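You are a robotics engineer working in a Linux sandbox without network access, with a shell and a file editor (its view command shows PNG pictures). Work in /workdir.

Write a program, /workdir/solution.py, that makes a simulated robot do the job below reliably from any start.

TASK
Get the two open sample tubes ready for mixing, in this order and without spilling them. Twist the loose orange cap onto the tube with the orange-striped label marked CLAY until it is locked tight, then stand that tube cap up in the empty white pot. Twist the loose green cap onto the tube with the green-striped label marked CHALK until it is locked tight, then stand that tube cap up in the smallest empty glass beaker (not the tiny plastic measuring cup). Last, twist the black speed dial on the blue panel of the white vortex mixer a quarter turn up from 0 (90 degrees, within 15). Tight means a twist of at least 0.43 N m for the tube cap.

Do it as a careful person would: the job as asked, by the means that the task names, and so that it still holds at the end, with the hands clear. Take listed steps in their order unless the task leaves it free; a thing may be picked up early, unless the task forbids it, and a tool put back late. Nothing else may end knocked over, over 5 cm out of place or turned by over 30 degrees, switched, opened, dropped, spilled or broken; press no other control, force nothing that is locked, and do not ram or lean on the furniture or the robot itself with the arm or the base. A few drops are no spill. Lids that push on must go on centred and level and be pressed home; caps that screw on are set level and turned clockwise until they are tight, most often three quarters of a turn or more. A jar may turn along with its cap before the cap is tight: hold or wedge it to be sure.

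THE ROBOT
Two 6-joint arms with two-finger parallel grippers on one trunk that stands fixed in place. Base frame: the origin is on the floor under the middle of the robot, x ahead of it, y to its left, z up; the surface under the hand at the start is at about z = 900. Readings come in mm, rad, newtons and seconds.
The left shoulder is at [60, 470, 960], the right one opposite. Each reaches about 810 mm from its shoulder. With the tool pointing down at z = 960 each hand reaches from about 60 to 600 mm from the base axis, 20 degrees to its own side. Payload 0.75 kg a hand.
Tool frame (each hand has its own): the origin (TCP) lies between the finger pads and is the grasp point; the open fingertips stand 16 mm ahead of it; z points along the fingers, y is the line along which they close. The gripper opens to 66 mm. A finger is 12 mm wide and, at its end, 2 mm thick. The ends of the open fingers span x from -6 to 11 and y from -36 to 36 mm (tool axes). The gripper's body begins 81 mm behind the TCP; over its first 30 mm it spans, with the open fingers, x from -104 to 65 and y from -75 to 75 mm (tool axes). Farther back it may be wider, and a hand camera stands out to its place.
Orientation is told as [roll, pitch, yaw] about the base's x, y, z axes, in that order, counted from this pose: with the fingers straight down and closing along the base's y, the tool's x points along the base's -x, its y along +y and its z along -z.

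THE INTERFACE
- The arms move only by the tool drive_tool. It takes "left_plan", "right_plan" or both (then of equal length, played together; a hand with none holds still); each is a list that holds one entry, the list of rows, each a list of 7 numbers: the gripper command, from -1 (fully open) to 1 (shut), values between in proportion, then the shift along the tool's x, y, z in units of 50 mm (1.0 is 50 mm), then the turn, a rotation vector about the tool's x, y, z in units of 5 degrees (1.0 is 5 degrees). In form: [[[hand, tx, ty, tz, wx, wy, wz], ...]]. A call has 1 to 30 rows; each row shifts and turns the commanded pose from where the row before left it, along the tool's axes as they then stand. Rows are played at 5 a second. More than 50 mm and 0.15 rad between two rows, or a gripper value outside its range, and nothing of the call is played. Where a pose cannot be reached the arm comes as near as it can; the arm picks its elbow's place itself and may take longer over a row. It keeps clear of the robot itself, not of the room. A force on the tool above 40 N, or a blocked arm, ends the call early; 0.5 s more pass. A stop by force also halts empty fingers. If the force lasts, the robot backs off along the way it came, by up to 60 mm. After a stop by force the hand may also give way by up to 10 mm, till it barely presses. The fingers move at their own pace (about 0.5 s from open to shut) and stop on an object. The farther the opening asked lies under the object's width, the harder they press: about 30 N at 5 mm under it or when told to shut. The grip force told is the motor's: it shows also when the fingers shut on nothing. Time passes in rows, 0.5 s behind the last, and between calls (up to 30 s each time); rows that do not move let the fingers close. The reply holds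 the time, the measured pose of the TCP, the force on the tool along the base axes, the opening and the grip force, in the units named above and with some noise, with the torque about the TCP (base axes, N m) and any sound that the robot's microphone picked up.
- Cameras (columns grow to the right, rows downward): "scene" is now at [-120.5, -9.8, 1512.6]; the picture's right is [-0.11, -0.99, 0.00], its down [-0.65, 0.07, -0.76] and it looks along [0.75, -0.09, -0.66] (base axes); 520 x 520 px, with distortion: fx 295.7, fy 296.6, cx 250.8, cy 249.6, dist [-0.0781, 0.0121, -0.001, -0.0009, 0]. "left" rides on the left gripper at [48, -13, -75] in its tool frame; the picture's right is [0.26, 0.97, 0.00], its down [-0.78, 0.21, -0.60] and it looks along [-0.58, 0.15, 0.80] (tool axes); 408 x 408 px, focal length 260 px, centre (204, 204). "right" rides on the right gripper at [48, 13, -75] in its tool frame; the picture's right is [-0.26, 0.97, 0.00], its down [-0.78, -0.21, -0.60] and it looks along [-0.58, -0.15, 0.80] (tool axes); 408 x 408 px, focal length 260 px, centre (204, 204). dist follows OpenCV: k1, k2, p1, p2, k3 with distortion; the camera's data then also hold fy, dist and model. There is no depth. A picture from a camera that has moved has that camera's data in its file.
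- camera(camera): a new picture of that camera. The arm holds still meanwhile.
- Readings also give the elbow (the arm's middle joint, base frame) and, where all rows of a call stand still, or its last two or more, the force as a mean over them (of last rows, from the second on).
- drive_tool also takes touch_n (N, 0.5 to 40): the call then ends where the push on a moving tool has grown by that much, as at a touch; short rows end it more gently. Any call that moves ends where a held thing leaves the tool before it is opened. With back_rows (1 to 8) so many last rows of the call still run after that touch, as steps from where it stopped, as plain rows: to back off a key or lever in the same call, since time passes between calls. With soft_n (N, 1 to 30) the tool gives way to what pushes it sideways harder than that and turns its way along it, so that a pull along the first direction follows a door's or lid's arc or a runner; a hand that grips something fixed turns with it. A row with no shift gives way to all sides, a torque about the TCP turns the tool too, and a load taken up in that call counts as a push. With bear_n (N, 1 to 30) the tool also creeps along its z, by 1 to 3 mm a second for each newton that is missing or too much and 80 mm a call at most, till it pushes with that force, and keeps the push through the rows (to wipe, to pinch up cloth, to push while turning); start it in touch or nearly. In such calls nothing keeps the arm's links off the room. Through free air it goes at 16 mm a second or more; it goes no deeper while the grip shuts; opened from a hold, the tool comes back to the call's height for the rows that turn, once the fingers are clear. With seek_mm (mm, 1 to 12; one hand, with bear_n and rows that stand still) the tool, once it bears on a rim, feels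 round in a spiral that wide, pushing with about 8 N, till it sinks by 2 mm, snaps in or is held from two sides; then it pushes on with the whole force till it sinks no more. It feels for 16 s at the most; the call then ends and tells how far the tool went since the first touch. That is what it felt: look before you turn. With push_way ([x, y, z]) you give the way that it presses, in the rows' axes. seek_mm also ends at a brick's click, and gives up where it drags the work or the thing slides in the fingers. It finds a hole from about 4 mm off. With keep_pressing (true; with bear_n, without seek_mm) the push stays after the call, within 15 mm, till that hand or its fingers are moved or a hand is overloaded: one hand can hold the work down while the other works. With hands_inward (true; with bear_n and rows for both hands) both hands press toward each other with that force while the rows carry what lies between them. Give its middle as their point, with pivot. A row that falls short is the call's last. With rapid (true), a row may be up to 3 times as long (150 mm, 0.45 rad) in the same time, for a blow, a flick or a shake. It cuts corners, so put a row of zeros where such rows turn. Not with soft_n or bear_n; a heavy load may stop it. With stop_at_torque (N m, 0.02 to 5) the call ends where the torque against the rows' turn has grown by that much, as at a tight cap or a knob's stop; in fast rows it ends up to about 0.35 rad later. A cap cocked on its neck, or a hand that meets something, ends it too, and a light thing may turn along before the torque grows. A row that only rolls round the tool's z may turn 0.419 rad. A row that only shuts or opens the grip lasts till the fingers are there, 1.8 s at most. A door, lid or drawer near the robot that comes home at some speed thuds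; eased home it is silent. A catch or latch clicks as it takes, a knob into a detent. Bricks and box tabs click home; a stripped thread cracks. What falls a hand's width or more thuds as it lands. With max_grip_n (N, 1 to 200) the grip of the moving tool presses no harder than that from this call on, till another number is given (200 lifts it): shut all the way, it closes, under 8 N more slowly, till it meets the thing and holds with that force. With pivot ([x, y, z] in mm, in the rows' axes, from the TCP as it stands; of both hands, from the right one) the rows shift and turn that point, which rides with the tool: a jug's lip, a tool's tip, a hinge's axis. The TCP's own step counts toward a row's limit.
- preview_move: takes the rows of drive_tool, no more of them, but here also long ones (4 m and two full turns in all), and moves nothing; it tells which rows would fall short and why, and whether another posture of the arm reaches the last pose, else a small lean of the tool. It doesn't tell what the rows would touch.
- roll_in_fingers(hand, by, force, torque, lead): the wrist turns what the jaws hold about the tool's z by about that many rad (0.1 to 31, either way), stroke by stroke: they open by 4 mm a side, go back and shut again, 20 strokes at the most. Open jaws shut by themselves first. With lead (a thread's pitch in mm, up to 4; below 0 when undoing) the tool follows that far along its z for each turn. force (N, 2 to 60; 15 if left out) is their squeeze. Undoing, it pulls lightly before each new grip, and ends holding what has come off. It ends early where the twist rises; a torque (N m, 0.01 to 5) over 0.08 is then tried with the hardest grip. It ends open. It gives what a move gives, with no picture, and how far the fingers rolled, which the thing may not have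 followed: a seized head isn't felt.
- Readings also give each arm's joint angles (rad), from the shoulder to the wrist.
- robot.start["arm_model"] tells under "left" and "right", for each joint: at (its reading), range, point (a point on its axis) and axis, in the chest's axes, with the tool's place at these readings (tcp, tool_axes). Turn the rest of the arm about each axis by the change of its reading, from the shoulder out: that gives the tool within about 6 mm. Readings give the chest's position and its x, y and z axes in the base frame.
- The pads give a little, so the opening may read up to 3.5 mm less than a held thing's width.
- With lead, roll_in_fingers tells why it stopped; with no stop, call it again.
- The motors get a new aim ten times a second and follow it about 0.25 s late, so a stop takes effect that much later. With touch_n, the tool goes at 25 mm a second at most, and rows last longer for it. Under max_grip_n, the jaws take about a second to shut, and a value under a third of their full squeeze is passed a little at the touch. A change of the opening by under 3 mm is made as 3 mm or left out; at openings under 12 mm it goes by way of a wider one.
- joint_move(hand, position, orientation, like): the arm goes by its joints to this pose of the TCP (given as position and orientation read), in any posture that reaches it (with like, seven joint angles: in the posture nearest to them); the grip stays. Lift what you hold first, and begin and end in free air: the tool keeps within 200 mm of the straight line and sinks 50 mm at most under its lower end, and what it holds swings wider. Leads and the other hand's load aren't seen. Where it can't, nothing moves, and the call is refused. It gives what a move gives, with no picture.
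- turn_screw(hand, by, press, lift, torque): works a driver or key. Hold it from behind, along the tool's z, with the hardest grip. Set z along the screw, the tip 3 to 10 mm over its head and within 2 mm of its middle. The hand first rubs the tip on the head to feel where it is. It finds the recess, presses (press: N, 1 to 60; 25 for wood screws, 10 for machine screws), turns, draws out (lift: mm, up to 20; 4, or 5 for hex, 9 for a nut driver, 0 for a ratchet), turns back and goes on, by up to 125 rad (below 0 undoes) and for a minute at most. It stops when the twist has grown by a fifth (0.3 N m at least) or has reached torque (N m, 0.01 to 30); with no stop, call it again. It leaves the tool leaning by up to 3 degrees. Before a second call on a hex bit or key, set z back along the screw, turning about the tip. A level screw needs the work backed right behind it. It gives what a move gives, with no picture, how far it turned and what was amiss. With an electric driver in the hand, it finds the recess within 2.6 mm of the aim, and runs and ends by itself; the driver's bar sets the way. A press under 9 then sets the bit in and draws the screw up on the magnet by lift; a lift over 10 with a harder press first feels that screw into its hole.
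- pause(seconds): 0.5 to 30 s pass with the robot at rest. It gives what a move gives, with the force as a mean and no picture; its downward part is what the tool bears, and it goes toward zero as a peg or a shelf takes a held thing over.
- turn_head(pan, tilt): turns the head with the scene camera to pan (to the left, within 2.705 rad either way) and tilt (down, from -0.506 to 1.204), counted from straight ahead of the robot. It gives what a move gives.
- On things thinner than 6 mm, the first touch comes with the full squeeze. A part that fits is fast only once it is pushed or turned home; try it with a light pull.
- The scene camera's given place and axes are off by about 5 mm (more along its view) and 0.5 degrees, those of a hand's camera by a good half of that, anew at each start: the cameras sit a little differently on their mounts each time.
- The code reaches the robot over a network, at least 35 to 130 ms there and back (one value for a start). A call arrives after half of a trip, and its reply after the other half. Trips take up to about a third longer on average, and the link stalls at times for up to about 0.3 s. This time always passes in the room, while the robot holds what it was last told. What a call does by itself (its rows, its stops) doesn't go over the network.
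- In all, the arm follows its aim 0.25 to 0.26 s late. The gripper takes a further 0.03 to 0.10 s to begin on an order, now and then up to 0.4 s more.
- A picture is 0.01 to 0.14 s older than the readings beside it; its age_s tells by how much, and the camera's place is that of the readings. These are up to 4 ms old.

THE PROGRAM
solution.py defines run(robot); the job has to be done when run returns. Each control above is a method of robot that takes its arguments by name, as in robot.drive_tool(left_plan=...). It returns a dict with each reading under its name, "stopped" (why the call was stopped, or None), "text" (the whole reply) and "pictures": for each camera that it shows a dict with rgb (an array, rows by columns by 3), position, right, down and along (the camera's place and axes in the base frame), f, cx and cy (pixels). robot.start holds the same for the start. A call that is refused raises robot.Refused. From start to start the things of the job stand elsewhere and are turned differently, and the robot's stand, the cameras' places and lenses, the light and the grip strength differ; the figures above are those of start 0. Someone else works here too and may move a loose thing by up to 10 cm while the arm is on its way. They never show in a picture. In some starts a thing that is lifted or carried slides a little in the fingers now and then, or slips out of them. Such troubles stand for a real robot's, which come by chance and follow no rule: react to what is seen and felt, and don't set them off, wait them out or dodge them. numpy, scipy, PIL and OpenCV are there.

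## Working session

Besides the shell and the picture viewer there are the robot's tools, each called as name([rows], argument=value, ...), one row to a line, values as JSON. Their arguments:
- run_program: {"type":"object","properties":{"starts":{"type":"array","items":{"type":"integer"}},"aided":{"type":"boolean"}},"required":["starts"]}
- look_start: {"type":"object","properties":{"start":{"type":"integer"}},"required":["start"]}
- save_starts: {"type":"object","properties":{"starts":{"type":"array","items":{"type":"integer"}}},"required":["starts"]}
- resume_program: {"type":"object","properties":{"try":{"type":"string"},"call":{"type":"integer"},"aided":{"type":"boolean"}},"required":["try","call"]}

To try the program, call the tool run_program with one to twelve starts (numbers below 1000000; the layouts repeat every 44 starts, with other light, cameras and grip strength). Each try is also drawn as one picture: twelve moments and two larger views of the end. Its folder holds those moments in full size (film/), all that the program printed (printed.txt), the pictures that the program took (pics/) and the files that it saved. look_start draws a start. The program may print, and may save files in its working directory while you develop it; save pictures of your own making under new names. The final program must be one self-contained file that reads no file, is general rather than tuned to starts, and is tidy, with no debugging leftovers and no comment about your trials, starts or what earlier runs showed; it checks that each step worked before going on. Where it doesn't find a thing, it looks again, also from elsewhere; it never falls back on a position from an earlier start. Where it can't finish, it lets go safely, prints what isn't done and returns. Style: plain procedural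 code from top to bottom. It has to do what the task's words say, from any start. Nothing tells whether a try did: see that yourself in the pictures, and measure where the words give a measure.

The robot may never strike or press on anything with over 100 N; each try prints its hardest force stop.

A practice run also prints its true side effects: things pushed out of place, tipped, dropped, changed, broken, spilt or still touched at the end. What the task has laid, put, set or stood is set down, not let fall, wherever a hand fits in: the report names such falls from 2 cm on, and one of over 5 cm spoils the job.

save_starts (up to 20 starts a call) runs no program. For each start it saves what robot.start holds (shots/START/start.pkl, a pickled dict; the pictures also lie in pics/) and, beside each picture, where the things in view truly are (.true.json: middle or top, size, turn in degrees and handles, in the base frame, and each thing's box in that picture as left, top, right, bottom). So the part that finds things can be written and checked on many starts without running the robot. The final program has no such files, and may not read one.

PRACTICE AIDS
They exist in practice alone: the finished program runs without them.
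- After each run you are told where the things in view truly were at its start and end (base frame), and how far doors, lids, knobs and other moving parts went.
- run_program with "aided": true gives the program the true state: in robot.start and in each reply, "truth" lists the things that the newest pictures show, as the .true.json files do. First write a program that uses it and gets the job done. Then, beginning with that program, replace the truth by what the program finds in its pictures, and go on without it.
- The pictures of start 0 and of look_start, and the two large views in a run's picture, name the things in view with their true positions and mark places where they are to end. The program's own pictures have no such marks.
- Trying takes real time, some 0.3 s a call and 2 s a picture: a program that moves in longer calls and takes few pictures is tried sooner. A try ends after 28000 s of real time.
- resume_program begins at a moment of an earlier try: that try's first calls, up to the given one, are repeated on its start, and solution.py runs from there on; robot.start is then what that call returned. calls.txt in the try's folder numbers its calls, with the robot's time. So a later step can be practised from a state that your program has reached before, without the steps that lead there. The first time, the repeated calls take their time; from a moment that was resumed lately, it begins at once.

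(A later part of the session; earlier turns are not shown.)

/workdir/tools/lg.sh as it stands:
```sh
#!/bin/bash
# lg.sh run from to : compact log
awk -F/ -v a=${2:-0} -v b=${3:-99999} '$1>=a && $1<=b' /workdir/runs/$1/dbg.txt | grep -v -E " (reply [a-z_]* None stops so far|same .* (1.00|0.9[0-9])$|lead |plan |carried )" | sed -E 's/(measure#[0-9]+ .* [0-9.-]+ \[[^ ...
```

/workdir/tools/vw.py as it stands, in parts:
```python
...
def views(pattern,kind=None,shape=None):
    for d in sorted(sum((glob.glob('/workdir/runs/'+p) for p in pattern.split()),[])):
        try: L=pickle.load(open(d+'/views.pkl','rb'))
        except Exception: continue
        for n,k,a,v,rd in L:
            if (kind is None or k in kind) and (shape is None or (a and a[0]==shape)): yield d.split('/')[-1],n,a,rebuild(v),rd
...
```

run_program(starts=[8805,8806,8810,8822,8823,8825,8829,8831,8832,8836,8838,8842])

```text
start 8805: the program ran to its end; ended at 533 s after 304 calls; force stops 0; side effects: none; picture: runs/044_start8805/film.png
truly, at the start (base frame, mm): sample tube middle [423.0, -36.0, 955.0], turned 33.0 degrees; rod pot middle [606.0, -153.0, 945.0], turned -174.0 degrees; sample tube middle [434.0, 65.0, 955.0], turned 123.0 degrees; small beaker middle [599.0, 59.0, 936.0], turned 135.0 degrees; vortex speed dial middle [593.0, 158.0, 953.0], turned to 0.0 degrees (shut 0.0, open 180.0); tube cap middle [350.0, -90.0, 906.0], turned -90.0 degrees; tube cap middle [350.0, 70.0, 906.0], turned -90.0 degrees; measuring cup middle [542.0, -295.0, 919.0], turned -90.0 degrees; glass beaker middle [408.0, -437.0, 945.0], turned -115.0 degrees; stir dial middle [559.0, 370.0, 951.0], turned to 0.0 degrees (shut 0.0, open 180.0)
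truly, at the end (base frame, mm): sample tube middle [605.0, -150.0, 959.0], turned -5.0 degrees; rod pot middle [606.0, -153.0, 945.0], turned -174.0 degrees; sample tube middle [601.0, 57.0, 959.0], turned 121.0 degrees; small beaker middle [599.0, 59.0, 936.0], turned 135.0 degrees; vortex speed dial middle [593.0, 158.0, 953.0], turned to 89.2 degrees (shut 0.0, open 180.0); tube cap middle [341.0, -490.0, 993.0], turned -110.0 degrees; sample tube middle [341.0, -490.0, 948.0], turned -110.0 degrees; glass beaker middle [408.0, -437.0, 945.0], turned -115.0 degrees; rubber stopper middle [403.0, -454.0, 922.0], turned -90.0 degrees; steel nut middle [369.0, -590.0, 902.0], turned -75.0 degrees; stir dial middle [559.0, 370.0, 951.0], turned to 0.0 degrees (shut 0.0, open 180.0); heat dial middle [559.0, 470.0, 951.0], turned to 0.0 degrees (shut 0.0, open 180.0); stop key middle [514.0, -555.0, 945.0], slid to -0.0 (shut 0.0, open 2.0); run key middle [514.0, -579.0, 945.0], slid to -0.0 (shut 0.0, open 2.0); measuring cup middle [542.0, -295.0, 919.0], turned -90.0 degrees; beaker with blue crystals middle [580.0, 585.0, 947.0], turned -90.0 degrees
truly, parts that move: vortex speed dial turns from 0 (shut) to 180 (open) degrees: 0 at the start, 0 to 89.2 on the way, 89.2 at the end; stir dial turns from 0 (shut) to 180 (open) degrees: 0 at the start, 0 to 0 on the way, 0 at the end; heat dial turns from 0 (shut) to 180 (open) degrees: 0 at the start, 0 to 0 on the way, 0 at the end; rate key slides from 0 (shut) to 2 (open) mm: -0 at the start, -0 to -0 on the way, -0 at the end; stop key slides from 0 (shut) to 2 (open) mm: -0 at the start, -0 to -0 on the way, -0 at the end; run key slides from 0 (shut) to 2 (open) mm: -0 at the start, -0 to -0 on the way,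 -0 at the end; vortex cup slides from 0 (shut) to 4 (open) mm: -0 at the start, -0 to -0 on the way, -0 at the end; volume key slides from 0 (shut) to 2 (open) mm: -0 at the start, -0 to -0 on the way, -0 at the end
Done.

start 8806: the program ran to its end; ended at 539 s after 316 calls; force stops 0; side effects: none; picture: runs/044_start8806/film.png
truly, at the start (base frame, mm): sample tube middle [379.0, -247.0, 955.0], turned 92.0 degrees; rod pot middle [525.0, -118.0, 945.0], turned -127.0 degrees; sample tube middle [458.0, 222.0, 955.0], turned -10.0 degrees; small beaker middle [587.0, 33.0, 936.0], turned 169.0 degrees; vortex speed dial middle [593.0, 158.0, 953.0], turned to 0.0 degrees (shut 0.0, open 180.0); tube cap middle [341.0, -490.0, 993.0], turned -110.0 degrees; sample tube middle [341.0, -490.0, 948.0], turned -110.0 degrees; glass beaker middle [408.0, -437.0, 945.0], turned -115.0 degrees; rubber stopper middle [403.0, -453.0, 922.0], turned -90.0 degrees; steel nut middle [369.0, -590.0, 902.0], turned -75.0 degrees; tube cap middle [350.0, 70.0, 906.0], turned -90.0 degrees; rate key middle [514.0, -507.0, 945.0], slid to -0.0 (shut 0.0, open 2.0); volume key middle [514.0, -531.0, 945.0], slid to -0.0 (shut 0.0, open 2.0); stop key middle [514.0, -555.0, 945.0], slid to -0.0 (shut 0.0, open 2.0); run key middle [514.0, -579.0, 945.0], slid to -0.0 (shut 0.0, open 2.0); tube cap middle [350.0, -90.0, 906.0], turned -90.0 degrees
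truly, at the end (base frame, mm): sample tube middle [526.0, -117.0, 959.0], turned 78.0 degrees; rod pot middle [525.0, -118.0, 945.0], turned -127.0 degrees; sample tube middle [591.0, 31.0, 959.0], turned -76.0 degrees; small beaker middle [587.0, 33.0, 936.0], turned 169.0 degrees; vortex speed dial middle [593.0, 157.0, 953.0], turned to 89.7 degrees (shut 0.0, open 180.0); tube cap middle [341.0, -490.0, 993.0], turned -110.0 degrees; sample tube middle [341.0, -490.0, 948.0], turned -110.0 degrees; glass beaker middle [408.0, -437.0, 945.0], turned -115.0 degrees; rubber stopper middle [403.0, -453.0, 922.0], turned -90.0 degrees; rate key middle [514.0, -507.0, 945.0], slid to -0.0 (shut 0.0, open 2.0); steel nut middle [369.0, -590.0, 902.0], turned -75.0 degrees; volume key middle [514.0, -531.0, 945.0], slid to -0.0 (shut 0.0, open 2.0); stir dial middle [559.0, 370.0, 951.0], turned to 0.0 degrees (shut 0.0, open 180.0); stop key middle [514.0, -555.0, 945.0], slid to -0.0 (shut 0.0, open 2.0); heat dial middle [559.0, 470.0, 951.0], turned to 0.0 degrees (shut 0.0, open 180.0); run key middle [514.0, -579.0, 945.0], slid to -0.0 (shut 0.0, open 2.0)
truly, parts that move: vortex speed dial turns from 0 (shut) to 180 (open) degrees: 0 at the start, 0 to 89.7 on the way, 89.7 at the end; rate key slides from 0 (shut) to 2 (open) mm: -0 at the start, -0 to -0 on the way, -0 at the end; volume key slides from 0 (shut) to 2 (open) mm: -0 at the start, -0 to -0 on the way, -0 at the end; stop key slides from 0 (shut) to 2 (open) mm: -0 at the start, -0 to -0 on the way, -0 at the end; run key slides from 0 (shut) to 2 (open) mm: -0 at the start, -0 to -0 on the way, -0 at the end; stir dial turns from 0 (shut) to 180 (open) degrees: 0 at the start, 0 to 0 on the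 way, 0 at the end; heat dial turns from 0 (shut) to 180 (open) degrees: 0 at the start, 0 to 0 on the way, 0 at the end; vortex cup slides from 0 (shut) to 4 (open) mm: -0 at the start, -0 to -0 on the way, -0 at the end
Done.

start 8810: the program ran to its end; ended at 573 s after 346 calls; force stops 0; side effects: none; picture: runs/044_start8810/film.png
truly, at the start (base frame, mm): sample tube middle [522.0, -289.0, 955.0], turned 66.0 degrees; rod pot middle [706.0, -129.0, 945.0], turned 14.0 degrees; sample tube middle [426.0, 75.0, 955.0], turned 180.0 degrees; small beaker middle [611.0, -28.0, 936.0], turned 18.0 degrees; vortex speed dial middle [643.0, 108.0, 953.0], turned to 0.0 degrees (shut 0.0, open 180.0); tube cap middle [391.0, -540.0, 993.0], turned -110.0 degrees; sample tube middle [391.0, -540.0, 948.0], turned -110.0 degrees; steel nut middle [419.0, -640.0, 902.0], turned -75.0 degrees; syringe tip cap middle [440.0, -722.0, 908.0], turned -90.0 degrees; glass beaker middle [458.0, -487.0, 945.0], turned -115.0 degrees; heat dial middle [609.0, 420.0, 951.0], turned to 0.0 degrees (shut 0.0, open 180.0); run key middle [564.0, -629.0, 945.0], slid to -0.0 (shut 0.0, open 2.0); stop key middle [564.0, -605.0, 945.0], slid to -0.0 (shut 0.0, open 2.0); volume key middle [564.0, -581.0, 945.0], slid to -0.0 (shut 0.0, open 2.0); beaker with blue crystals middle [630.0, 535.0, 947.0], turned -90.0 degrees; stir dial middle [609.0, 320.0, 951.0], turned to 0.0 degrees (shut 0.0, open 180.0)
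truly, at the end (base frame, mm): sample tube middle [705.0, -132.0, 959.0], turned 93.0 degrees; rod pot middle [706.0, -129.0, 945.0], turned 14.0 degrees; sample tube middle [613.0, -29.0, 959.0], turned 137.0 degrees; small beaker middle [611.0, -28.0, 936.0], turned 18.0 degrees; vortex speed dial middle [643.0, 107.0, 953.0], turned to 90.1 degrees (shut 0.0, open 180.0); tube cap middle [391.0, -540.0, 993.0], turned -110.0 degrees; sample tube middle [391.0, -540.0, 948.0], turned -110.0 degrees; glass beaker middle [458.0, -487.0, 945.0], turned -115.0 degrees; rubber stopper middle [453.0, -503.0, 922.0], turned -90.0 degrees; steel nut middle [419.0, -640.0, 902.0], turned -75.0 degrees; heat dial middle [609.0, 420.0, 951.0], turned to 0.0 degrees (shut 0.0, open 180.0); stir dial middle [609.0, 320.0, 951.0], turned to 0.0 degrees (shut 0.0, open 180.0); measuring cup middle [592.0, -345.0, 919.0], turned -90.0 degrees
truly, parts that move: vortex speed dial turns from 0 (shut) to 180 (open) degrees: 0 at the start, 0 to 90.1 on the way, 90.1 at the end; heat dial turns from 0 (shut) to 180 (open) degrees: 0 at the start, 0 to 0 on the way, 0 at the end; run key slides from 0 (shut) to 2 (open) mm: -0 at the start, -0 to -0 on the way, -0 at the end; stop key slides from 0 (shut) to 2 (open) mm: -0 at the start, -0 to -0 on the way, -0 at the end; volume key slides from 0 (shut) to 2 (open) mm: -0 at the start, -0 to -0 on the way, -0 at the end; stir dial turns from 0 (shut) to 180 (open) degrees: 0 at the start, 0 to 0 on the way, 0 at the end; rate key slides from 0 (shut) to 2 (open) mm: -0 at the start, -0 to -0 on the way, -0 at the end; vortex cup slides from 0 (shut) to 4 (open) mm: -0 at the start, -0 to -0 on the way, -0 at the end
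Done.

start 8822: the program ran to its end; ended at 510 s after 313 calls; force stops 0; side effects: none; picture: runs/044_start8822/film.png
truly, at the start (base frame, mm): sample tube middle [469.0, 92.0, 955.0], turned 151.0 degrees; rod pot middle [524.0, -9.0, 945.0], turned 64.0 degrees; sample tube middle [481.0, 256.0, 955.0], turned -65.0 degrees; small beaker middle [670.0, 101.0, 936.0], turned 109.0 degrees; vortex speed dial middle [593.0, 358.0, 953.0], turned to 0.0 degrees (shut 0.0, open 180.0); tube cap middle [341.0, -290.0, 993.0], turned -110.0 degrees; syringe tip cap middle [390.0, -472.0, 908.0], turned -90.0 degrees; steel nut middle [369.0, -390.0, 902.0], turned -75.0 degrees; sample tube middle [341.0, -290.0, 948.0], turned -110.0 degrees; tube cap middle [350.0, 270.0, 906.0], turned -90.0 degrees; tube cap middle [350.0, 110.0, 906.0], turned -90.0 degrees; run key middle [514.0, -379.0, 945.0], slid to -0.0 (shut 0.0, open 2.0); stop key middle [514.0, -355.0, 945.0], slid to -0.0 (shut 0.0, open 2.0); volume key middle [514.0, -331.0, 945.0], slid to -0.0 (shut 0.0, open 2.0); glass beaker middle [408.0, -237.0, 945.0], turned -115.0 degrees; rate key middle [514.0, -307.0, 945.0], slid to -0.0 (shut 0.0, open 2.0)
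truly, at the end (base frame, mm): sample tube middle [523.0, -10.0, 959.0], turned 134.0 degrees; rod pot middle [524.0, -9.0, 945.0], turned 64.0 degrees; sample tube middle [674.0, 97.0, 959.0], turned -60.0 degrees; small beaker middle [670.0, 101.0, 936.0], turned 109.0 degrees; vortex speed dial middle [593.0, 358.0, 953.0], turned to 88.3 degrees (shut 0.0, open 180.0); tube cap middle [341.0, -290.0, 993.0], turned -110.0 degrees; sample tube middle [341.0, -290.0, 948.0], turned -110.0 degrees; steel nut middle [369.0, -390.0, 902.0], turned -75.0 degrees; syringe tip cap middle [390.0, -472.0, 908.0], turned -90.0 degrees; glass beaker middle [408.0, -237.0, 945.0], turned -115.0 degrees; run key middle [514.0, -379.0, 945.0], slid to -0.0 (shut 0.0, open 2.0); stop key middle [514.0, -355.0, 945.0], slid to -0.0 (shut 0.0, open 2.0); volume key middle [514.0, -331.0, 945.0], slid to -0.0 (shut 0.0, open 2.0); rate key middle [514.0, -307.0, 945.0], slid to -0.0 (shut 0.0, open 2.0); stir dial middle [559.0, 570.0, 951.0], turned to 0.0 degrees (shut 0.0, open 180.0); buffer syringe plunger middle [665.0, -422.0, 1004.0], slid to 19.0 (shut 60.0, open 0.0)
truly, parts that move: vortex speed dial turns from 0 (shut) to 180 (open) degrees: 0 at the start, 0 to 88.3 on the way, 88.3 at the end; run key slides from 0 (shut) to 2 (open) mm: -0 at the start, -0 to -0 on the way, -0 at the end; stop key slides from 0 (shut) to 2 (open) mm: -0 at the start, -0 to -0 on the way, -0 at the end; volume key slides from 0 (shut) to 2 (open) mm: -0 at the start, -0 to -0 on the way, -0 at the end; rate key slides from 0 (shut) to 2 (open) mm: -0 at the start, -0 to -0 on the way, -0 at the end; stir dial turns from 0 (shut) to 180 (open) degrees: 0 at the start, 0 to 0 on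 the way, 0 at the end; dial turns from 0 (shut) to 355 (open) degrees: 0 at the start, 0 to 0 on the way, 0 at the end; vortex cup slides from 0 (shut) to 4 (open) mm: -0 at the start, -0 to -0 on the way, -0 at the end
Done.

start 8823: the program ran to its end; ended at 723 s after 355 calls; force stops 0; side effects: none; picture: runs/044_start8823/film.png
truly, at the start (base frame, mm): sample tube middle [509.0, 85.0, 955.0], turned 16.0 degrees; rod pot middle [592.0, -13.0, 945.0], turned -174.0 degrees; sample tube middle [556.0, 277.0, 955.0], turned -94.0 degrees; small beaker middle [712.0, 125.0, 936.0], turned -83.0 degrees; vortex speed dial middle [643.0, 308.0, 953.0], turned to 0.0 degrees (shut 0.0, open 180.0); tube cap middle [391.0, -340.0, 993.0], turned -110.0 degrees; sample tube middle [391.0, -340.0, 948.0], turned -110.0 degrees; steel nut middle [419.0, -440.0, 902.0], turned -75.0 degrees; tube cap middle [400.0, 220.0, 906.0], turned -90.0 degrees; syringe tip cap middle [440.0, -522.0, 908.0], turned -90.0 degrees; glass beaker middle [458.0, -287.0, 945.0], turned -115.0 degrees; tube cap middle [400.0, 60.0, 906.0], turned -90.0 degrees; run key middle [564.0, -429.0, 945.0], slid to -0.0 (shut 0.0, open 2.0); stop key middle [564.0, -405.0, 945.0], slid to -0.0 (shut 0.0, open 2.0); volume key middle [564.0, -381.0, 945.0], slid to -0.0 (shut 0.0, open 2.0); rate key middle [564.0, -357.0, 945.0], slid to -0.0 (shut 0.0, open 2.0)
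truly, at the end (base frame, mm): sample tube middle [592.0, -13.0, 959.0], turned -41.0 degrees; rod pot middle [592.0, -13.0, 945.0], turned -174.0 degrees; sample tube middle [556.0, 277.0, 955.0], turned -94.0 degrees; small beaker middle [712.0, 125.0, 936.0], turned -83.0 degrees; vortex speed dial middle [643.0, 308.0, 953.0], turned to 0.0 degrees (shut 0.0, open 180.0); tube cap middle [391.0, -340.0, 993.0], turned -110.0 degrees; sample tube middle [391.0, -340.0, 948.0], turned -110.0 degrees; steel nut middle [419.0, -440.0, 902.0], turned -75.0 degrees; glass beaker middle [458.0, -287.0, 945.0], turned -115.0 degrees; syringe tip cap middle [440.0, -522.0, 908.0], turned -90.0 degrees; tube cap middle [400.0, 220.0, 906.0], turned -90.0 degrees; stop key middle [564.0, -405.0, 945.0], slid to -0.0 (shut 0.0, open 2.0); volume key middle [564.0, -381.0, 945.0], slid to -0.0 (shut 0.0, open 2.0); run key middle [564.0, -429.0, 945.0], slid to -0.0 (shut 0.0, open 2.0); rate key middle [564.0, -357.0, 945.0], slid to -0.0 (shut 0.0, open 2.0); stir dial middle [609.0, 520.0, 951.0], turned to 0.0 degrees (shut 0.0, open 180.0)
truly, parts that move: vortex speed dial turns from 0 (shut) to 180 (open) degrees: 0 at the start, 0 to 0 on the way, 0 at the end; run key slides from 0 (shut) to 2 (open) mm: -0 at the start, -0 to -0 on the way, -0 at the end; stop key slides from 0 (shut) to 2 (open) mm: -0 at the start, -0 to -0 on the way, -0 at the end; volume key slides from 0 (shut) to 2 (open) mm: -0 at the start, -0 to -0 on the way, -0 at the end; rate key slides from 0 (shut) to 2 (open) mm: -0 at the start, -0 to -0 on the way, -0 at the end; stir dial turns from 0 (shut) to 180 (open) degrees: 0 at the start, 0 to 0 on the way, 0 at the end; vortex cup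 slides from 0 (shut) to 4 (open) mm: -0 at the start, -0 to -0 on the way, -0 at the end; drive nut knob turns from 0 (shut) to 90 (open) degrees: 0 at the start, 0 to 0 on the way, 0 at the end
screw_on the CHALK tube isn't where it was
screw_on the CHALK tube isn't where it was
screw_on the CHALK tube isn't where it was
screw_on the CHALK tube isn't where it was
screw_on the CHALK tube isn't where it was
Not done: the green cap isn't tight on the CHALK tube; the CHALK tube doesn't stand in the beaker; the dial isn't set

start 8825: the program ran to its end; ended at 520 s after 306 calls; force stops 0; side effects: none; picture: runs/044_start8825/film.png
truly, at the start (base frame, mm): sample tube middle [381.0, -126.0, 955.0], turned 2.0 degrees; rod pot middle [560.0, -27.0, 945.0], turned 178.0 degrees; sample tube middle [418.0, 325.0, 955.0], turned 127.0 degrees; small beaker middle [710.0, 134.0, 936.0], turned -36.0 degrees; vortex speed dial middle [593.0, 258.0, 953.0], turned to 0.0 degrees (shut 0.0, open 180.0); tube cap middle [341.0, -390.0, 993.0], turned -110.0 degrees; sample tube middle [341.0, -390.0, 948.0], turned -110.0 degrees; steel nut middle [369.0, -490.0, 902.0], turned -75.0 degrees; glass beaker middle [408.0, -337.0, 945.0], turned -115.0 degrees; syringe tip cap middle [390.0, -572.0, 908.0], turned -90.0 degrees; tube cap middle [350.0, 170.0, 906.0], turned -90.0 degrees; run key middle [514.0, -479.0, 945.0], slid to -0.0 (shut 0.0, open 2.0); stop key middle [514.0, -455.0, 945.0], slid to -0.0 (shut 0.0, open 2.0); volume key middle [514.0, -431.0, 945.0], slid to -0.0 (shut 0.0, open 2.0); rate key middle [514.0, -407.0, 945.0], slid to -0.0 (shut 0.0, open 2.0); tube cap middle [350.0, 10.0, 906.0], turned -90.0 degrees
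truly, at the end (base frame, mm): sample tube middle [559.0, -27.0, 959.0], turned -18.0 degrees; rod pot middle [560.0, -27.0, 945.0], turned 178.0 degrees; sample tube middle [712.0, 136.0, 959.0], turned 75.0 degrees; small beaker middle [710.0, 134.0, 936.0], turned -36.0 degrees; vortex speed dial middle [593.0, 257.0, 953.0], turned to 88.0 degrees (shut 0.0, open 180.0); tube cap middle [341.0, -390.0, 993.0], turned -110.0 degrees; sample tube middle [341.0, -390.0, 948.0], turned -110.0 degrees; glass beaker middle [408.0, -337.0, 945.0], turned -115.0 degrees; rubber stopper middle [403.0, -353.0, 922.0], turned -90.0 degrees; steel nut middle [369.0, -490.0, 902.0], turned -75.0 degrees; rate key middle [514.0, -407.0, 945.0], slid to -0.0 (shut 0.0, open 2.0); volume key middle [514.0, -431.0, 945.0], slid to -0.0 (shut 0.0, open 2.0); stop key middle [514.0, -455.0, 945.0], slid to -0.0 (shut 0.0, open 2.0); run key middle [514.0, -479.0, 945.0], slid to -0.0 (shut 0.0, open 2.0); syringe tip cap middle [390.0, -572.0, 908.0], turned -90.0 degrees; stir dial middle [559.0, 470.0, 951.0], turned to 0.0 degrees (shut 0.0, open 180.0)
truly, parts that move: vortex speed dial turns from 0 (shut) to 180 (open) degrees: 0 at the start, 0 to 88 on the way, 88 at the end; run key slides from 0 (shut) to 2 (open) mm: -0 at the start, -0 to -0 on the way, -0 at the end; stop key slides from 0 (shut) to 2 (open) mm: -0 at the start, -0 to -0 on the way, -0 at the end; volume key slides from 0 (shut) to 2 (open) mm: -0 at the start, -0 to -0 on the way, -0 at the end; rate key slides from 0 (shut) to 2 (open) mm: -0 at the start, -0 to -0 on the way, -0 at the end; heat dial turns from 0 (shut) to 180 (open) degrees: 0 at the start, 0 to 0 on the way, 0 at the end; stir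 dial turns from 0 (shut) to 180 (open) degrees: 0 at the start, 0 to 0 on the way, 0 at the end; vortex cup slides from 0 (shut) to 4 (open) mm: -0 at the start, -0 to -0 on the way, -0 at the end
Done.

start 8829: the program ran to its end; ended at 535 s after 292 calls; force stops 0; side effects: none; picture: runs/044_start8829/film.png
truly, at the start (base frame, mm): sample tube middle [379.0, -135.0, 955.0], turned 45.0 degrees; rod pot middle [519.0, -154.0, 945.0], turned -51.0 degrees; sample tube middle [423.0, -42.0, 955.0], turned 100.0 degrees; small beaker middle [670.0, -118.0, 936.0], turned 75.0 degrees; vortex speed dial middle [593.0, 58.0, 953.0], turned to 0.0 degrees (shut 0.0, open 180.0); tube cap middle [350.0, -190.0, 906.0], turned -90.0 degrees; tube cap middle [350.0, -30.0, 906.0], turned -90.0 degrees; heat dial middle [559.0, 370.0, 951.0], turned to 0.0 degrees (shut 0.0, open 180.0); beaker with blue crystals middle [580.0, 485.0, 947.0], turned -90.0 degrees; large beaker middle [595.0, 590.0, 956.0], turned -90.0 degrees; stir dial middle [559.0, 270.0, 951.0], turned to 0.0 degrees (shut 0.0, open 180.0); measuring cup middle [542.0, -395.0, 919.0], turned -90.0 degrees; glass beaker middle [408.0, -537.0, 945.0], turned -115.0 degrees; tube cap middle [341.0, -590.0, 993.0], turned -110.0 degrees; sample tube middle [341.0, -590.0, 948.0], turned -110.0 degrees
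truly, at the end (base frame, mm): sample tube middle [517.0, -150.0, 959.0], turned 23.0 degrees; rod pot middle [519.0, -154.0, 945.0], turned -51.0 degrees; sample tube middle [670.0, -115.0, 959.0], turned 53.0 degrees; small beaker middle [670.0, -118.0, 936.0], turned 75.0 degrees; vortex speed dial middle [593.0, 57.0, 953.0], turned to 91.1 degrees (shut 0.0, open 180.0); tube cap middle [341.0, -590.0, 993.0], turned -110.0 degrees; sample tube middle [341.0, -590.0, 948.0], turned -110.0 degrees; glass beaker middle [408.0, -537.0, 945.0], turned -115.0 degrees; rubber stopper middle [403.0, -553.0, 922.0], turned -90.0 degrees; heat dial middle [559.0, 370.0, 951.0], turned to 0.0 degrees (shut 0.0, open 180.0); measuring cup middle [542.0, -395.0, 919.0], turned -90.0 degrees; stir dial middle [559.0, 270.0, 951.0], turned to 0.0 degrees (shut 0.0, open 180.0); tube cap middle [517.0, -150.0, 1011.0], turned 95.0 degrees; rate key middle [514.0, -607.0, 945.0], slid to -0.0 (shut 0.0, open 2.0); beaker with blue crystals middle [580.0, 485.0, 947.0], turned -90.0 degrees; volume key middle [514.0, -631.0, 945.0], slid to -0.0 (shut 0.0, open 2.0)
truly, parts that move: vortex speed dial turns from 0 (shut) to 180 (open) degrees: 0 at the start, 0 to 91.1 on the way, 91.1 at the end; heat dial turns from 0 (shut) to 180 (open) degrees: 0 at the start, 0 to 0 on the way, 0 at the end; stir dial turns from 0 (shut) to 180 (open) degrees: 0 at the start, 0 to 0 on the way, 0 at the end; rate key slides from 0 (shut) to 2 (open) mm: -0 at the start, -0 to -0 on the way, -0 at the end; volume key slides from 0 (shut) to 2 (open) mm: -0 at the start, -0 to -0 on the way, -0 at the end; stop key slides from 0 (shut) to 2 (open) mm: -0 at the start, -0 to -0 on the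 way, -0 at the end; vortex cup slides from 0 (shut) to 4 (open) mm: -0 at the start, -0 to -0 on the way, -0 at the end; dial turns from 0 (shut) to 355 (open) degrees: 0 at the start, 0 to 0 on the way, 0 at the end
Done.

start 8831: the program ran to its end; ended at 554 s after 306 calls; force stops 0; side effects: none; picture: runs/044_start8831/film.png
truly, at the start (base frame, mm): sample tube middle [432.0, -66.0, 955.0], turned -60.0 degrees; rod pot middle [693.0, -145.0, 945.0], turned -130.0 degrees; sample tube middle [425.0, 164.0, 955.0], turned -26.0 degrees; small beaker middle [568.0, -92.0, 936.0], turned 63.0 degrees; vortex speed dial middle [643.0, 108.0, 953.0], turned to 0.0 degrees (shut 0.0, open 180.0); tube cap middle [391.0, -540.0, 993.0], turned -110.0 degrees; sample tube middle [391.0, -540.0, 948.0], turned -110.0 degrees; glass beaker middle [458.0, -487.0, 945.0], turned -115.0 degrees; rubber stopper middle [453.0, -503.0, 922.0], turned -90.0 degrees; rate key middle [564.0, -557.0, 945.0], slid to -0.0 (shut 0.0, open 2.0); volume key middle [564.0, -581.0, 945.0], slid to -0.0 (shut 0.0, open 2.0); stop key middle [564.0, -605.0, 945.0], slid to -0.0 (shut 0.0, open 2.0); heat dial middle [609.0, 420.0, 951.0], turned to 0.0 degrees (shut 0.0, open 180.0); run key middle [564.0, -629.0, 945.0], slid to -0.0 (shut 0.0, open 2.0); syringe tip cap middle [440.0, -722.0, 908.0], turned -90.0 degrees; measuring cup middle [592.0, -345.0, 919.0], turned -90.0 degrees
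truly, at the end (base frame, mm): sample tube middle [690.0, -142.0, 959.0], turned -109.0 degrees; rod pot middle [693.0, -145.0, 945.0], turned -130.0 degrees; sample tube middle [571.0, -91.0, 959.0], turned -76.0 degrees; small beaker middle [568.0, -92.0, 936.0], turned 63.0 degrees; vortex speed dial middle [644.0, 107.0, 953.0], turned to 89.9 degrees (shut 0.0, open 180.0); tube cap middle [391.0, -540.0, 993.0], turned -110.0 degrees; sample tube middle [391.0, -540.0, 948.0], turned -110.0 degrees; glass beaker middle [458.0, -487.0, 945.0], turned -115.0 degrees; rubber stopper middle [453.0, -503.0, 922.0], turned -90.0 degrees; steel nut middle [419.0, -640.0, 902.0], turned -75.0 degrees; heat dial middle [609.0, 420.0, 951.0], turned to 0.0 degrees (shut 0.0, open 180.0); rate key middle [564.0, -557.0, 945.0], slid to -0.0 (shut 0.0, open 2.0); stir dial middle [609.0, 320.0, 951.0], turned to 0.0 degrees (shut 0.0, open 180.0); volume key middle [564.0, -581.0, 945.0], slid to -0.0 (shut 0.0, open 2.0); measuring cup middle [592.0, -345.0, 919.0], turned -90.0 degrees; stop key middle [564.0, -605.0, 945.0], slid to -0.0 (shut 0.0, open 2.0)
truly, parts that move: vortex speed dial turns from 0 (shut) to 180 (open) degrees: 0 at the start, 0 to 89.9 on the way, 89.9 at the end; rate key slides from 0 (shut) to 2 (open) mm: -0 at the start, -0 to -0 on the way, -0 at the end; volume key slides from 0 (shut) to 2 (open) mm: -0 at the start, -0 to -0 on the way, -0 at the end; stop key slides from 0 (shut) to 2 (open) mm: -0 at the start, -0 to -0 on the way, -0 at the end; heat dial turns from 0 (shut) to 180 (open) degrees: 0 at the start, 0 to 0 on the way, 0 at the end; run key slides from 0 (shut) to 2 (open) mm: -0 at the start, -0 to -0 on the way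, -0 at the end; stir dial turns from 0 (shut) to 180 (open) degrees: 0 at the start, 0 to 0 on the way, 0 at the end; vortex cup slides from 0 (shut) to 4 (open) mm: -0 at the start, -0 to -0 on the way, -0 at the end
Done.

start 8832: the program ran to its end; ended at 520 s after 294 calls; force stops 0; side effects: none; picture: runs/044_start8832/film.png
truly, at the start (base frame, mm): sample tube middle [340.0, -31.0, 955.0], turned -40.0 degrees; rod pot middle [510.0, -28.0, 945.0], turned 167.0 degrees; sample tube middle [484.0, 49.0, 955.0], turned 174.0 degrees; small beaker middle [666.0, -67.0, 936.0], turned 20.0 degrees; vortex speed dial middle [593.0, 158.0, 953.0], turned to 0.0 degrees (shut 0.0, open 180.0); tube cap middle [341.0, -490.0, 993.0], turned -110.0 degrees; sample tube middle [341.0, -490.0, 948.0], turned -110.0 degrees; glass beaker middle [408.0, -437.0, 945.0], turned -115.0 degrees; rubber stopper middle [403.0, -453.0, 922.0], turned -90.0 degrees; steel nut middle [369.0, -590.0, 902.0], turned -75.0 degrees; tube cap middle [350.0, 70.0, 906.0], turned -90.0 degrees; rate key middle [514.0, -507.0, 945.0], slid to -0.0 (shut 0.0, open 2.0); volume key middle [514.0, -531.0, 945.0], slid to -0.0 (shut 0.0, open 2.0); stop key middle [514.0, -555.0, 945.0], slid to -0.0 (shut 0.0, open 2.0); run key middle [514.0, -579.0, 945.0], slid to -0.0 (shut 0.0, open 2.0); syringe tip cap middle [390.0, -672.0, 908.0], turned -90.0 degrees
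truly, at the end (base frame, mm): sample tube middle [510.0, -28.0, 959.0], turned -78.0 degrees; rod pot middle [510.0, -28.0, 945.0], turned 167.0 degrees; sample tube middle [668.0, -67.0, 959.0], turned 148.0 degrees; small beaker middle [666.0, -67.0, 936.0], turned 20.0 degrees; vortex speed dial middle [593.0, 157.0, 953.0], turned to 88.6 degrees (shut 0.0, open 180.0); tube cap middle [341.0, -490.0, 993.0], turned -110.0 degrees; sample tube middle [341.0, -490.0, 948.0], turned -110.0 degrees; glass beaker middle [408.0, -437.0, 945.0], turned -115.0 degrees; rubber stopper middle [403.0, -453.0, 922.0], turned -90.0 degrees; steel nut middle [369.0, -590.0, 902.0], turned -75.0 degrees; rate key middle [514.0, -507.0, 945.0], slid to -0.0 (shut 0.0, open 2.0); volume key middle [514.0, -531.0, 945.0], slid to -0.0 (shut 0.0, open 2.0); stop key middle [514.0, -555.0, 945.0], slid to -0.0 (shut 0.0, open 2.0); stir dial middle [559.0, 370.0, 951.0], turned to 0.0 degrees (shut 0.0, open 180.0); heat dial middle [559.0, 470.0, 951.0], turned to 0.0 degrees (shut 0.0, open 180.0); run key middle [514.0, -579.0, 945.0], slid to -0.0 (shut 0.0, open 2.0)
truly, parts that move: vortex speed dial turns from 0 (shut) to 180 (open) degrees: 0 at the start, 0 to 88.6 on the way, 88.6 at the end; rate key slides from 0 (shut) to 2 (open) mm: -0 at the start, -0 to -0 on the way, -0 at the end; volume key slides from 0 (shut) to 2 (open) mm: -0 at the start, -0 to -0 on the way, -0 at the end; stop key slides from 0 (shut) to 2 (open) mm: -0 at the start, -0 to -0 on the way, -0 at the end; run key slides from 0 (shut) to 2 (open) mm: -0 at the start, -0 to -0 on the way, -0 at the end; stir dial turns from 0 (shut) to 180 (open) degrees: 0 at the start, 0 to 0 on the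 way, 0 at the end; heat dial turns from 0 (shut) to 180 (open) degrees: 0 at the start, 0 to 0 on the way, 0 at the end; vortex cup slides from 0 (shut) to 4 (open) mm: -0 at the start, -0 to -0 on the way, -0 at the end
Done.

start 8836: the program ran to its end; ended at 538 s after 304 calls; force stops 0; side effects: none; picture: runs/044_start8836/film.png
truly, at the start (base frame, mm): sample tube middle [383.0, -246.0, 955.0], turned 52.0 degrees; rod pot middle [579.0, -197.0, 945.0], turned 79.0 degrees; sample tube middle [470.0, 232.0, 955.0], turned -127.0 degrees; small beaker middle [596.0, 50.0, 936.0], turned 125.0 degrees; vortex speed dial middle [593.0, 158.0, 953.0], turned to 0.0 degrees (shut 0.0, open 180.0); tube cap middle [350.0, -90.0, 906.0], turned -90.0 degrees; tube cap middle [350.0, 70.0, 906.0], turned -90.0 degrees; measuring cup middle [542.0, -295.0, 919.0], turned -90.0 degrees; glass beaker middle [408.0, -437.0, 945.0], turned -115.0 degrees; stir dial middle [559.0, 370.0, 951.0], turned to 0.0 degrees (shut 0.0, open 180.0)
truly, at the end (base frame, mm): sample tube middle [579.0, -199.0, 959.0], turned 34.0 degrees; rod pot middle [579.0, -197.0, 945.0], turned 79.0 degrees; sample tube middle [599.0, 50.0, 959.0], turned -164.0 degrees; small beaker middle [596.0, 50.0, 936.0], turned 125.0 degrees; vortex speed dial middle [593.0, 158.0, 953.0], turned to 89.3 degrees (shut 0.0, open 180.0); tube cap middle [341.0, -490.0, 993.0], turned -110.0 degrees; sample tube middle [341.0, -490.0, 948.0], turned -110.0 degrees; glass beaker middle [408.0, -437.0, 945.0], turned -115.0 degrees; rubber stopper middle [403.0, -453.0, 922.0], turned -90.0 degrees; steel nut middle [369.0, -590.0, 902.0], turned -75.0 degrees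; stir dial middle [559.0, 370.0, 951.0], turned to 0.0 degrees (shut 0.0, open 180.0); heat dial middle [559.0, 470.0, 951.0], turned to 0.0 degrees (shut 0.0, open 180.0); run key middle [514.0, -579.0, 945.0], slid to -0.0 (shut 0.0, open 2.0); measuring cup middle [542.0, -295.0, 919.0], turned -90.0 degrees; tube cap middle [579.0, -199.0, 1011.0], turned 110.0 degrees; syringe tip cap middle [390.0, -672.0, 908.0], turned -90.0 degrees
truly, parts that move: vortex speed dial turns from 0 (shut) to 180 (open) degrees: 0 at the start, 0 to 89.3 on the way, 89.3 at the end; stir dial turns from 0 (shut) to 180 (open) degrees: 0 at the start, 0 to 0 on the way, 0 at the end; heat dial turns from 0 (shut) to 180 (open) degrees: 0 at the start, 0 to 0 on the way, 0 at the end; vortex cup slides from 0 (shut) to 4 (open) mm: -0 at the start, -0 to -0 on the way, -0 at the end; rate key slides from 0 (shut) to 2 (open) mm: -0 at the start, -0 to -0 on the way, -0 at the end; dial turns from 0 (shut) to 355 (open) degrees: 0 at the start, 0 to 0 on the way, 0 at the end; pusher block slides from 0 (shut) to 130 (open) mm: 90 at the start, 90 to 90 on the way, 90 at the end; drive nut knob turns from 0 (shut) to 90 (open) degrees: 0 at the start, 0 to 0 on the way, 0 at the end
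Done.

start 8838: the program ran to its end; ended at 521 s after 302 calls; force stops 0; side effects: none; picture: runs/044_start8838/film.png
truly, at the start (base frame, mm): sample tube middle [375.0, 49.0, 955.0], turned -4.0 degrees; rod pot middle [564.0, -133.0, 945.0], turned -37.0 degrees; sample tube middle [470.0, 111.0, 955.0], turned 161.0 degrees; small beaker middle [577.0, 12.0, 936.0], turned -102.0 degrees; vortex speed dial middle [593.0, 208.0, 953.0], turned to 0.0 degrees (shut 0.0, open 180.0); tube cap middle [350.0, 120.0, 906.0], turned -90.0 degrees; tube cap middle [350.0, -40.0, 906.0], turned -90.0 degrees; tube cap middle [341.0, -440.0, 993.0], turned -110.0 degrees; glass beaker middle [408.0, -387.0, 945.0], turned -115.0 degrees; measuring cup middle [542.0, -245.0, 919.0], turned -90.0 degrees; vortex cup middle [673.0, 230.0, 994.0], slid to -0.0 (shut 0.0, open 4.0); sample tube middle [341.0, -440.0, 948.0], turned -110.0 degrees; stir dial middle [559.0, 420.0, 951.0], turned to 0.0 degrees (shut 0.0, open 180.0); vortex mixer middle [658.0, 230.0, 941.0], turned -90.0 degrees
truly, at the end (base frame, mm): sample tube middle [563.0, -131.0, 959.0], turned -41.0 degrees; rod pot middle [564.0, -133.0, 945.0], turned -37.0 degrees; sample tube middle [576.0, 8.0, 959.0], turned 140.0 degrees; small beaker middle [577.0, 12.0, 936.0], turned -102.0 degrees; vortex speed dial middle [593.0, 208.0, 953.0], turned to 87.5 degrees (shut 0.0, open 180.0); tube cap middle [341.0, -440.0, 993.0], turned -110.0 degrees; sample tube middle [341.0, -440.0, 948.0], turned -110.0 degrees; glass beaker middle [408.0, -387.0, 945.0], turned -115.0 degrees; rubber stopper middle [403.0, -404.0, 922.0], turned -90.0 degrees; steel nut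 middle [369.0, -540.0, 902.0], turned -75.0 degrees; rate key middle [514.0, -457.0, 945.0], slid to -0.0 (shut 0.0, open 2.0); volume key middle [514.0, -481.0, 945.0], slid to -0.0 (shut 0.0, open 2.0); stop key middle [514.0, -505.0, 945.0], slid to -0.0 (shut 0.0, open 2.0); stir dial middle [559.0, 420.0, 951.0], turned to 0.0 degrees (shut 0.0, open 180.0); run key middle [514.0, -529.0, 945.0], slid to -0.0 (shut 0.0, open 2.0); syringe tip cap middle [390.0, -622.0, 908.0], turned -90.0 degrees
truly, parts that move: vortex speed dial turns from 0 (shut) to 180 (open) degrees: 0 at the start, 0 to 87.5 on the way, 87.5 at the end; vortex cup slides from 0 (shut) to 4 (open) mm: -0 at the start, -0 to -0 on the way, -0 at the end; stir dial turns from 0 (shut) to 180 (open) degrees: 0 at the start, 0 to 0 on the way, 0 at the end; heat dial turns from 0 (shut) to 180 (open) degrees: 0 at the start, 0 to 0 on the way, 0 at the end; rate key slides from 0 (shut) to 2 (open) mm: -0 at the start, -0 to -0 on the way, -0 at the end; volume key slides from 0 (shut) to 2 (open) mm: -0 at the start, -0 to -0 on the way, -0 at the end; stop key slides from 0 (shut) to 2 (open) mm: -0 at the start, -0 to -0 on the way, -0 at the end; run key slides from 0 (shut) to 2 (open) mm: -0 at the start, -0 to -0 on the way, -0 at the end
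Done.

start 8842: the program ran to its end; ended at 465 s after 248 calls; force stops 0; side effects: none; picture: runs/044_start8842/film.png
truly, at the start (base frame, mm): sample tube middle [367.0, -187.0, 955.0], turned -148.0 degrees; rod pot middle [591.0, -64.0, 945.0], turned 154.0 degrees; sample tube middle [405.0, 175.0, 955.0], turned -32.0 degrees; small beaker middle [564.0, 92.0, 936.0], turned 9.0 degrees; vortex speed dial middle [593.0, 208.0, 953.0], turned to 0.0 degrees (shut 0.0, open 180.0); tube cap middle [341.0, -440.0, 993.0], turned -110.0 degrees; sample tube middle [341.0, -440.0, 948.0], turned -110.0 degrees; glass beaker middle [408.0, -387.0, 945.0], turned -115.0 degrees; rubber stopper middle [403.0, -403.0, 922.0], turned -90.0 degrees; steel nut middle [369.0, -540.0, 902.0], turned -75.0 degrees; tube cap middle [350.0, 120.0, 906.0], turned -90.0 degrees; rate key middle [514.0, -457.0, 945.0], slid to -0.0 (shut 0.0, open 2.0); volume key middle [514.0, -481.0, 945.0], slid to -0.0 (shut 0.0, open 2.0); stop key middle [514.0, -505.0, 945.0], slid to -0.0 (shut 0.0, open 2.0); run key middle [514.0, -529.0, 945.0], slid to -0.0 (shut 0.0, open 2.0); tube cap middle [350.0, -40.0, 906.0], turned -90.0 degrees
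truly, at the end (base frame, mm): sample tube middle [593.0, -64.0, 959.0], turned -167.0 degrees; rod pot middle [591.0, -64.0, 945.0], turned 154.0 degrees; sample tube middle [563.0, 89.0, 959.0], turned -53.0 degrees; small beaker middle [564.0, 92.0, 936.0], turned 9.0 degrees; vortex speed dial middle [594.0, 207.0, 953.0], turned to 89.9 degrees (shut 0.0, open 180.0); tube cap middle [341.0, -440.0, 993.0], turned -110.0 degrees; sample tube middle [341.0, -440.0, 948.0], turned -110.0 degrees; glass beaker middle [408.0, -387.0, 945.0], turned -115.0 degrees; rubber stopper middle [403.0, -403.0, 922.0], turned -90.0 degrees; steel nut middle [369.0, -540.0, 902.0], turned -75.0 degrees; rate key middle [514.0, -457.0, 945.0], slid to -0.0 (shut 0.0, open 2.0); volume key middle [514.0, -481.0, 945.0], slid to -0.0 (shut 0.0, open 2.0); stop key middle [514.0, -505.0, 945.0], slid to -0.0 (shut 0.0, open 2.0); stir dial middle [559.0, 420.0, 951.0], turned to 0.0 degrees (shut 0.0, open 180.0); syringe tip cap middle [390.0, -622.0, 908.0], turned -90.0 degrees; heat dial middle [559.0, 520.0, 951.0], turned to 0.0 degrees (shut 0.0, open 180.0)
truly, parts that move: vortex speed dial turns from 0 (shut) to 180 (open) degrees: 0 at the start, 0 to 89.9 on the way, 89.9 at the end; rate key slides from 0 (shut) to 2 (open) mm: -0 at the start, -0 to -0 on the way, -0 at the end; volume key slides from 0 (shut) to 2 (open) mm: -0 at the start, -0 to -0 on the way, -0 at the end; stop key slides from 0 (shut) to 2 (open) mm: -0 at the start, -0 to -0 on the way, -0 at the end; run key slides from 0 (shut) to 2 (open) mm: -0 at the start, -0 to -0 on the way, -0 at the end; stir dial turns from 0 (shut) to 180 (open) degrees: 0 at the start, 0 to 0 on the way, 0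 at the end; heat dial turns from 0 (shut) to 180 (open) degrees: 0 at the start, 0 to 0 on the way, 0 at the end; vortex cup slides from 0 (shut) to 4 (open) mm: -0 at the start, -0 to -0 on the way, -0 at the end
Done.
```

```bash
cd /workdir; W=170 tools/lg.sh 044_start8823 135 280 | head -50
```

```text
137/284 grip CLAY tube 24.60
141/291 measure#53 rim  0.69 [377.4,151.7,899.9] [-0.004,0.001]
141/291 measure#54 cap from below  0.71 [375.9,152.9,1022.9] [0.018,0.002]
142/293 steer [1.1,-1.1,-6.8] [0.1,0.4,6.9] [0.4,-0.2,109.9]
143/293 measure#55 rim  0.66 [378.6,150.2,899.9] [-0.013,0.013]
143/293 measure#56 cap from below  0.76 [377.2,151.9,1017.] [0.02,0.001]
144/295 steer [-0.1,-0.2,-4.4] [0.4,0.,2.5] [0.6,-0.4,109.9]
145/295 measure#57 rim  0.71 [378.,150.9,899.9] [-0.005,0.008]
145/295 measure#58 cap from below  0.74 [377.4,151.4,1012.6] [0.019,-0.001]
146/297 steer [0.,0.4,-6.] [-0.3,0.2,-5.5] [0.9,-0.2,109.9]
147/297 reply drive_tool stopped in row 26 (left hand): the torque grew by the amount asked; the commanded pose is  torque stop 26
147/302 run torque stop 26
155/308 reply drive_tool stopped in row 16 (left hand): the torque grew by the amount asked; the commanded pose is  torque stop 16
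155/314 tight stopped in row 16 (left hand): the torque gre 2.04 0.04 34.60 20.50 [377.7,149.,1019.4] [6.2,-6.5,7.5]
156/317 nip 2.30 0.59
165/329 picture#59 
170/340 STEP stand_in (CLAY tube pot)
172/340 survey#60 green[411.,222.] pot[599.,-15.] dial[651.,310.] CLAY [377.,152.] CHALK[724.,-226.] beake[724.,126.]
172/340 stances None ((right 0.30 0.47 3.14) 106 (right 0.30 0.47 3.14))
175/348 measure#61 pot  0.81 [601.,-13.9,901.8] [-0.003,0.013]
177/350 measure#62 pot  0.80 [601.5,-13.6,902.] [-0.004,0.014]
181/357 measure#63 capped tube  0.58 [380.9,146.7,898.] [-0.037,-0.006]
183/359 measure#64 capped tube  0.77 [377.3,144.1,898.2] [-0.005,0.014]
185/363 grip CLAY tube right 33.20
188/368 measure#65 rim of pot  0.43 [601.5,-12.,901.3] [-0.008,-0.001]
190/371 entered [0.7,-0.3,-32.3]
194/376 down [0.4,0.5,1.6]
197/378 standing 0.86
200/387 STEP screw_on (CHALK tube green cap)
202/387 survey#66 green[411.,222.] pot[601.,-12.] dial[651.,310.] CLAY [602.,-14.] CHALK[724.,-226.] beake[724.,126.]
202/387 stances (CHALK tube (right -0.55 0.50 3.14) [380.,100.,900.]) ((right 0.00 0.08 0.00) (left 0.00 1.57 0.00))
205/395 measure#67 tube  0.23 [727.6,-244.9,900.1] [0.006,-0.001]
205/395 TROUBLE screw_on the CHALK tube isn't where it was
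208/404 STEP screw_on (CHALK tube green cap)
214/410 measure#68 tube  0.27 [393.3,-344.8,899.] [-0.012,0.007]
214/410 confirm tube 0.27 [393.3,-344.8,899.] -0.10
219/420 measure#69 tube  0.23 [671.3,133.8,901.8] [-0.001,-0.011]
219/420 confirm tube 0.23 [671.3,133.8,901.8] 0.00
224/430 measure#70 tube  0.27 [453.2,-272.6,900.5] [-0.006,-0.003]
224/430 confirm tube 0.27 [453.2,-272.6,900.5] -0.09
232/449 measure#71 tube  0.30 [391.9,-334.6,898.6] [-0.003,0.006]
232/449 confirm tube 0.30 [391.9,-334.6,898.6] -0.10
237/460 measure#72 tube  0.34 [730.1,-226.8,899.7] [-0.002,-0.003]
237/460 confirm tube 0.34 [730.1,-226.8,899.7] -0.01
238/466 survey#73 green[411.,222.] pot[601.,-12.] dial[651.,310.] CLAY [602.,-14.] beake[724.,126.] CHALK[730.,-227.]
238/466 stances (CHALK tube (right -0.55 0.50 3.14) [380.,100.,900.]) ((right 0.00 0.08 0.00) (left 0.00 1.57 0.00))
241/475 measure#74 tube  0.22 [734.9,-245.1,900.2] [0.007,-0.001]
241/475 TROUBLE screw_on the CHALK tube isn't where it was
244/483 STEP screw_on (CHALK tube green cap)
250/488 measure#75 tube  0.28 [401.6,-336.4,897.9] [-0.009,-0.017]
```

```bash
cd /workdir; awk -F/ '$1>=43 && $1<=100' runs/044_start8823/dbg.txt | grep -E "lead|measure|confirm|survey" | cut -c1-150 | head -40; cat > tmp/t2.py <<'E'
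import sys; sys.path.insert(0,'/workdir/tools')
from vw import *
for d,n,a,v,rd in views('044_start8823',('survey',)):
    if n in (66,): 
        im=cv2.imread('/workdir/runs/%s/dbg/%d.png'%(d,n))[120:330,60:460]; im=cv2.resize(im,None,fx=3,fy=3,interpolation=cv2.INTER_CUBIC)
        b=np.hstack([cv2.imread('/workdir/runs/%s/dbg/%d.png'%(d,k))[:,4:404] for k in (67,72,69)])
        cv2.imwrite('/workdir/tmp/a.png',np.vstack([im,b]))
E
python3 tmp/t2.py
```

```text
43/91 measure#34 cap  0.91 [415.8,59.,901.9] [0.001,0.001,1.] [420.2,57.9,900.]
43/91 measure#35 cap  0.93 [410.9,220.8,897.1] [0.003,0.011,1.] [409.1,222.,900.]
46/96 lead pot 0.63 [608.,-15.,900.]
50/112 measure#36 pot  0.75 [598.5,-14.5,903.1] [0.008,0.012,1.] [608.,-15.,900.]
50/112 confirm pot 0.75 [598.5,-14.5,903.1] -0.01
50/112 lead dial 0.66 [660.,312.5,900.]
55/127 confirm dial 0.92 [651.,310.,900.] -0.09
55/127 lead tube 0.76 [520.,85.,900.]
59/134 measure#37 tube  0.59 [517.5,86.5,900.7] [-0.005,-0.01,1.] [520.,85.,900.]
59/134 confirm tube 0.59 [517.5,86.5,900.7] 0.10
59/134 lead tube 0.37 [560.,90.,900.]
63/138 measure#38 tube  0.36 [544.9,70.7,900.4] [-0.01,-0.004,1.] [560.,90.,900.]
63/138 confirm tube 0.36 [544.9,70.7,900.4] 0.07
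63/138 lead tube 0.33 [724.,140.,900.]
67/143 measure#39 tube  0.25 [715.8,116.,900.] [0.007,-0.001,1.] [724.,140.,900.]
67/143 confirm tube 0.25 [715.8,116.,900.] 0.02
67/143 lead tube 0.33 [396.,-342.5,900.]
72/153 measure#40 tube  0.30 [401.3,-336.5,898.] [-0.012,-0.013,1.] [396.,-342.5,900.]
72/153 confirm tube 0.30 [401.3,-336.5,898.] -0.10
72/153 lead tube 0.32 [600.,97.5,900.]
77/164 measure#41 tube  0.12 [570.1,82.6,899.4] [-0.003,0.002,1.] [600.,97.5,900.]
77/164 confirm tube 0.12 [570.1,82.6,899.4] 0.00
82/178 lead tube 0.52 [400.,-337.5,900.]
86/188 measure#42 tube  0.32 [394.7,-335.7,900.2] [-0.006,0.004,1.] [400.,-337.5,900.]
86/188 confirm tube 0.32 [394.7,-335.7,900.2] -0.10
86/188 lead tube 0.37 [704.,-217.5,900.]
91/199 measure#43 tube  0.36 [724.1,-225.9,900.9] [0.005,-0.008,1.] [704.,-217.5,900.]
91/199 confirm tube 0.36 [724.1,-225.9,900.9] -0.00
91/199 lead beaker 0.48 [728.,125.,900.]
96/216 measure#44 beaker  0.52 [723.6,125.6,899.6] [-0.012,0.002,1.] [728.,125.,900.]
96/216 confirm beaker 0.52 [723.6,125.6,899.6] 0.01
97/222 survey#45 orang[410.,60.] green[411.,222.] pot[599.,-15.] dial[651.,310.] CLAY [518.,86.] CHALK[724.,-226.] beake[724.,126.]
100/230 measure#46 tube  0.64 [518.9,85.9,900.] [0.005,0.004,1.] [517.5,86.5,900.]
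```

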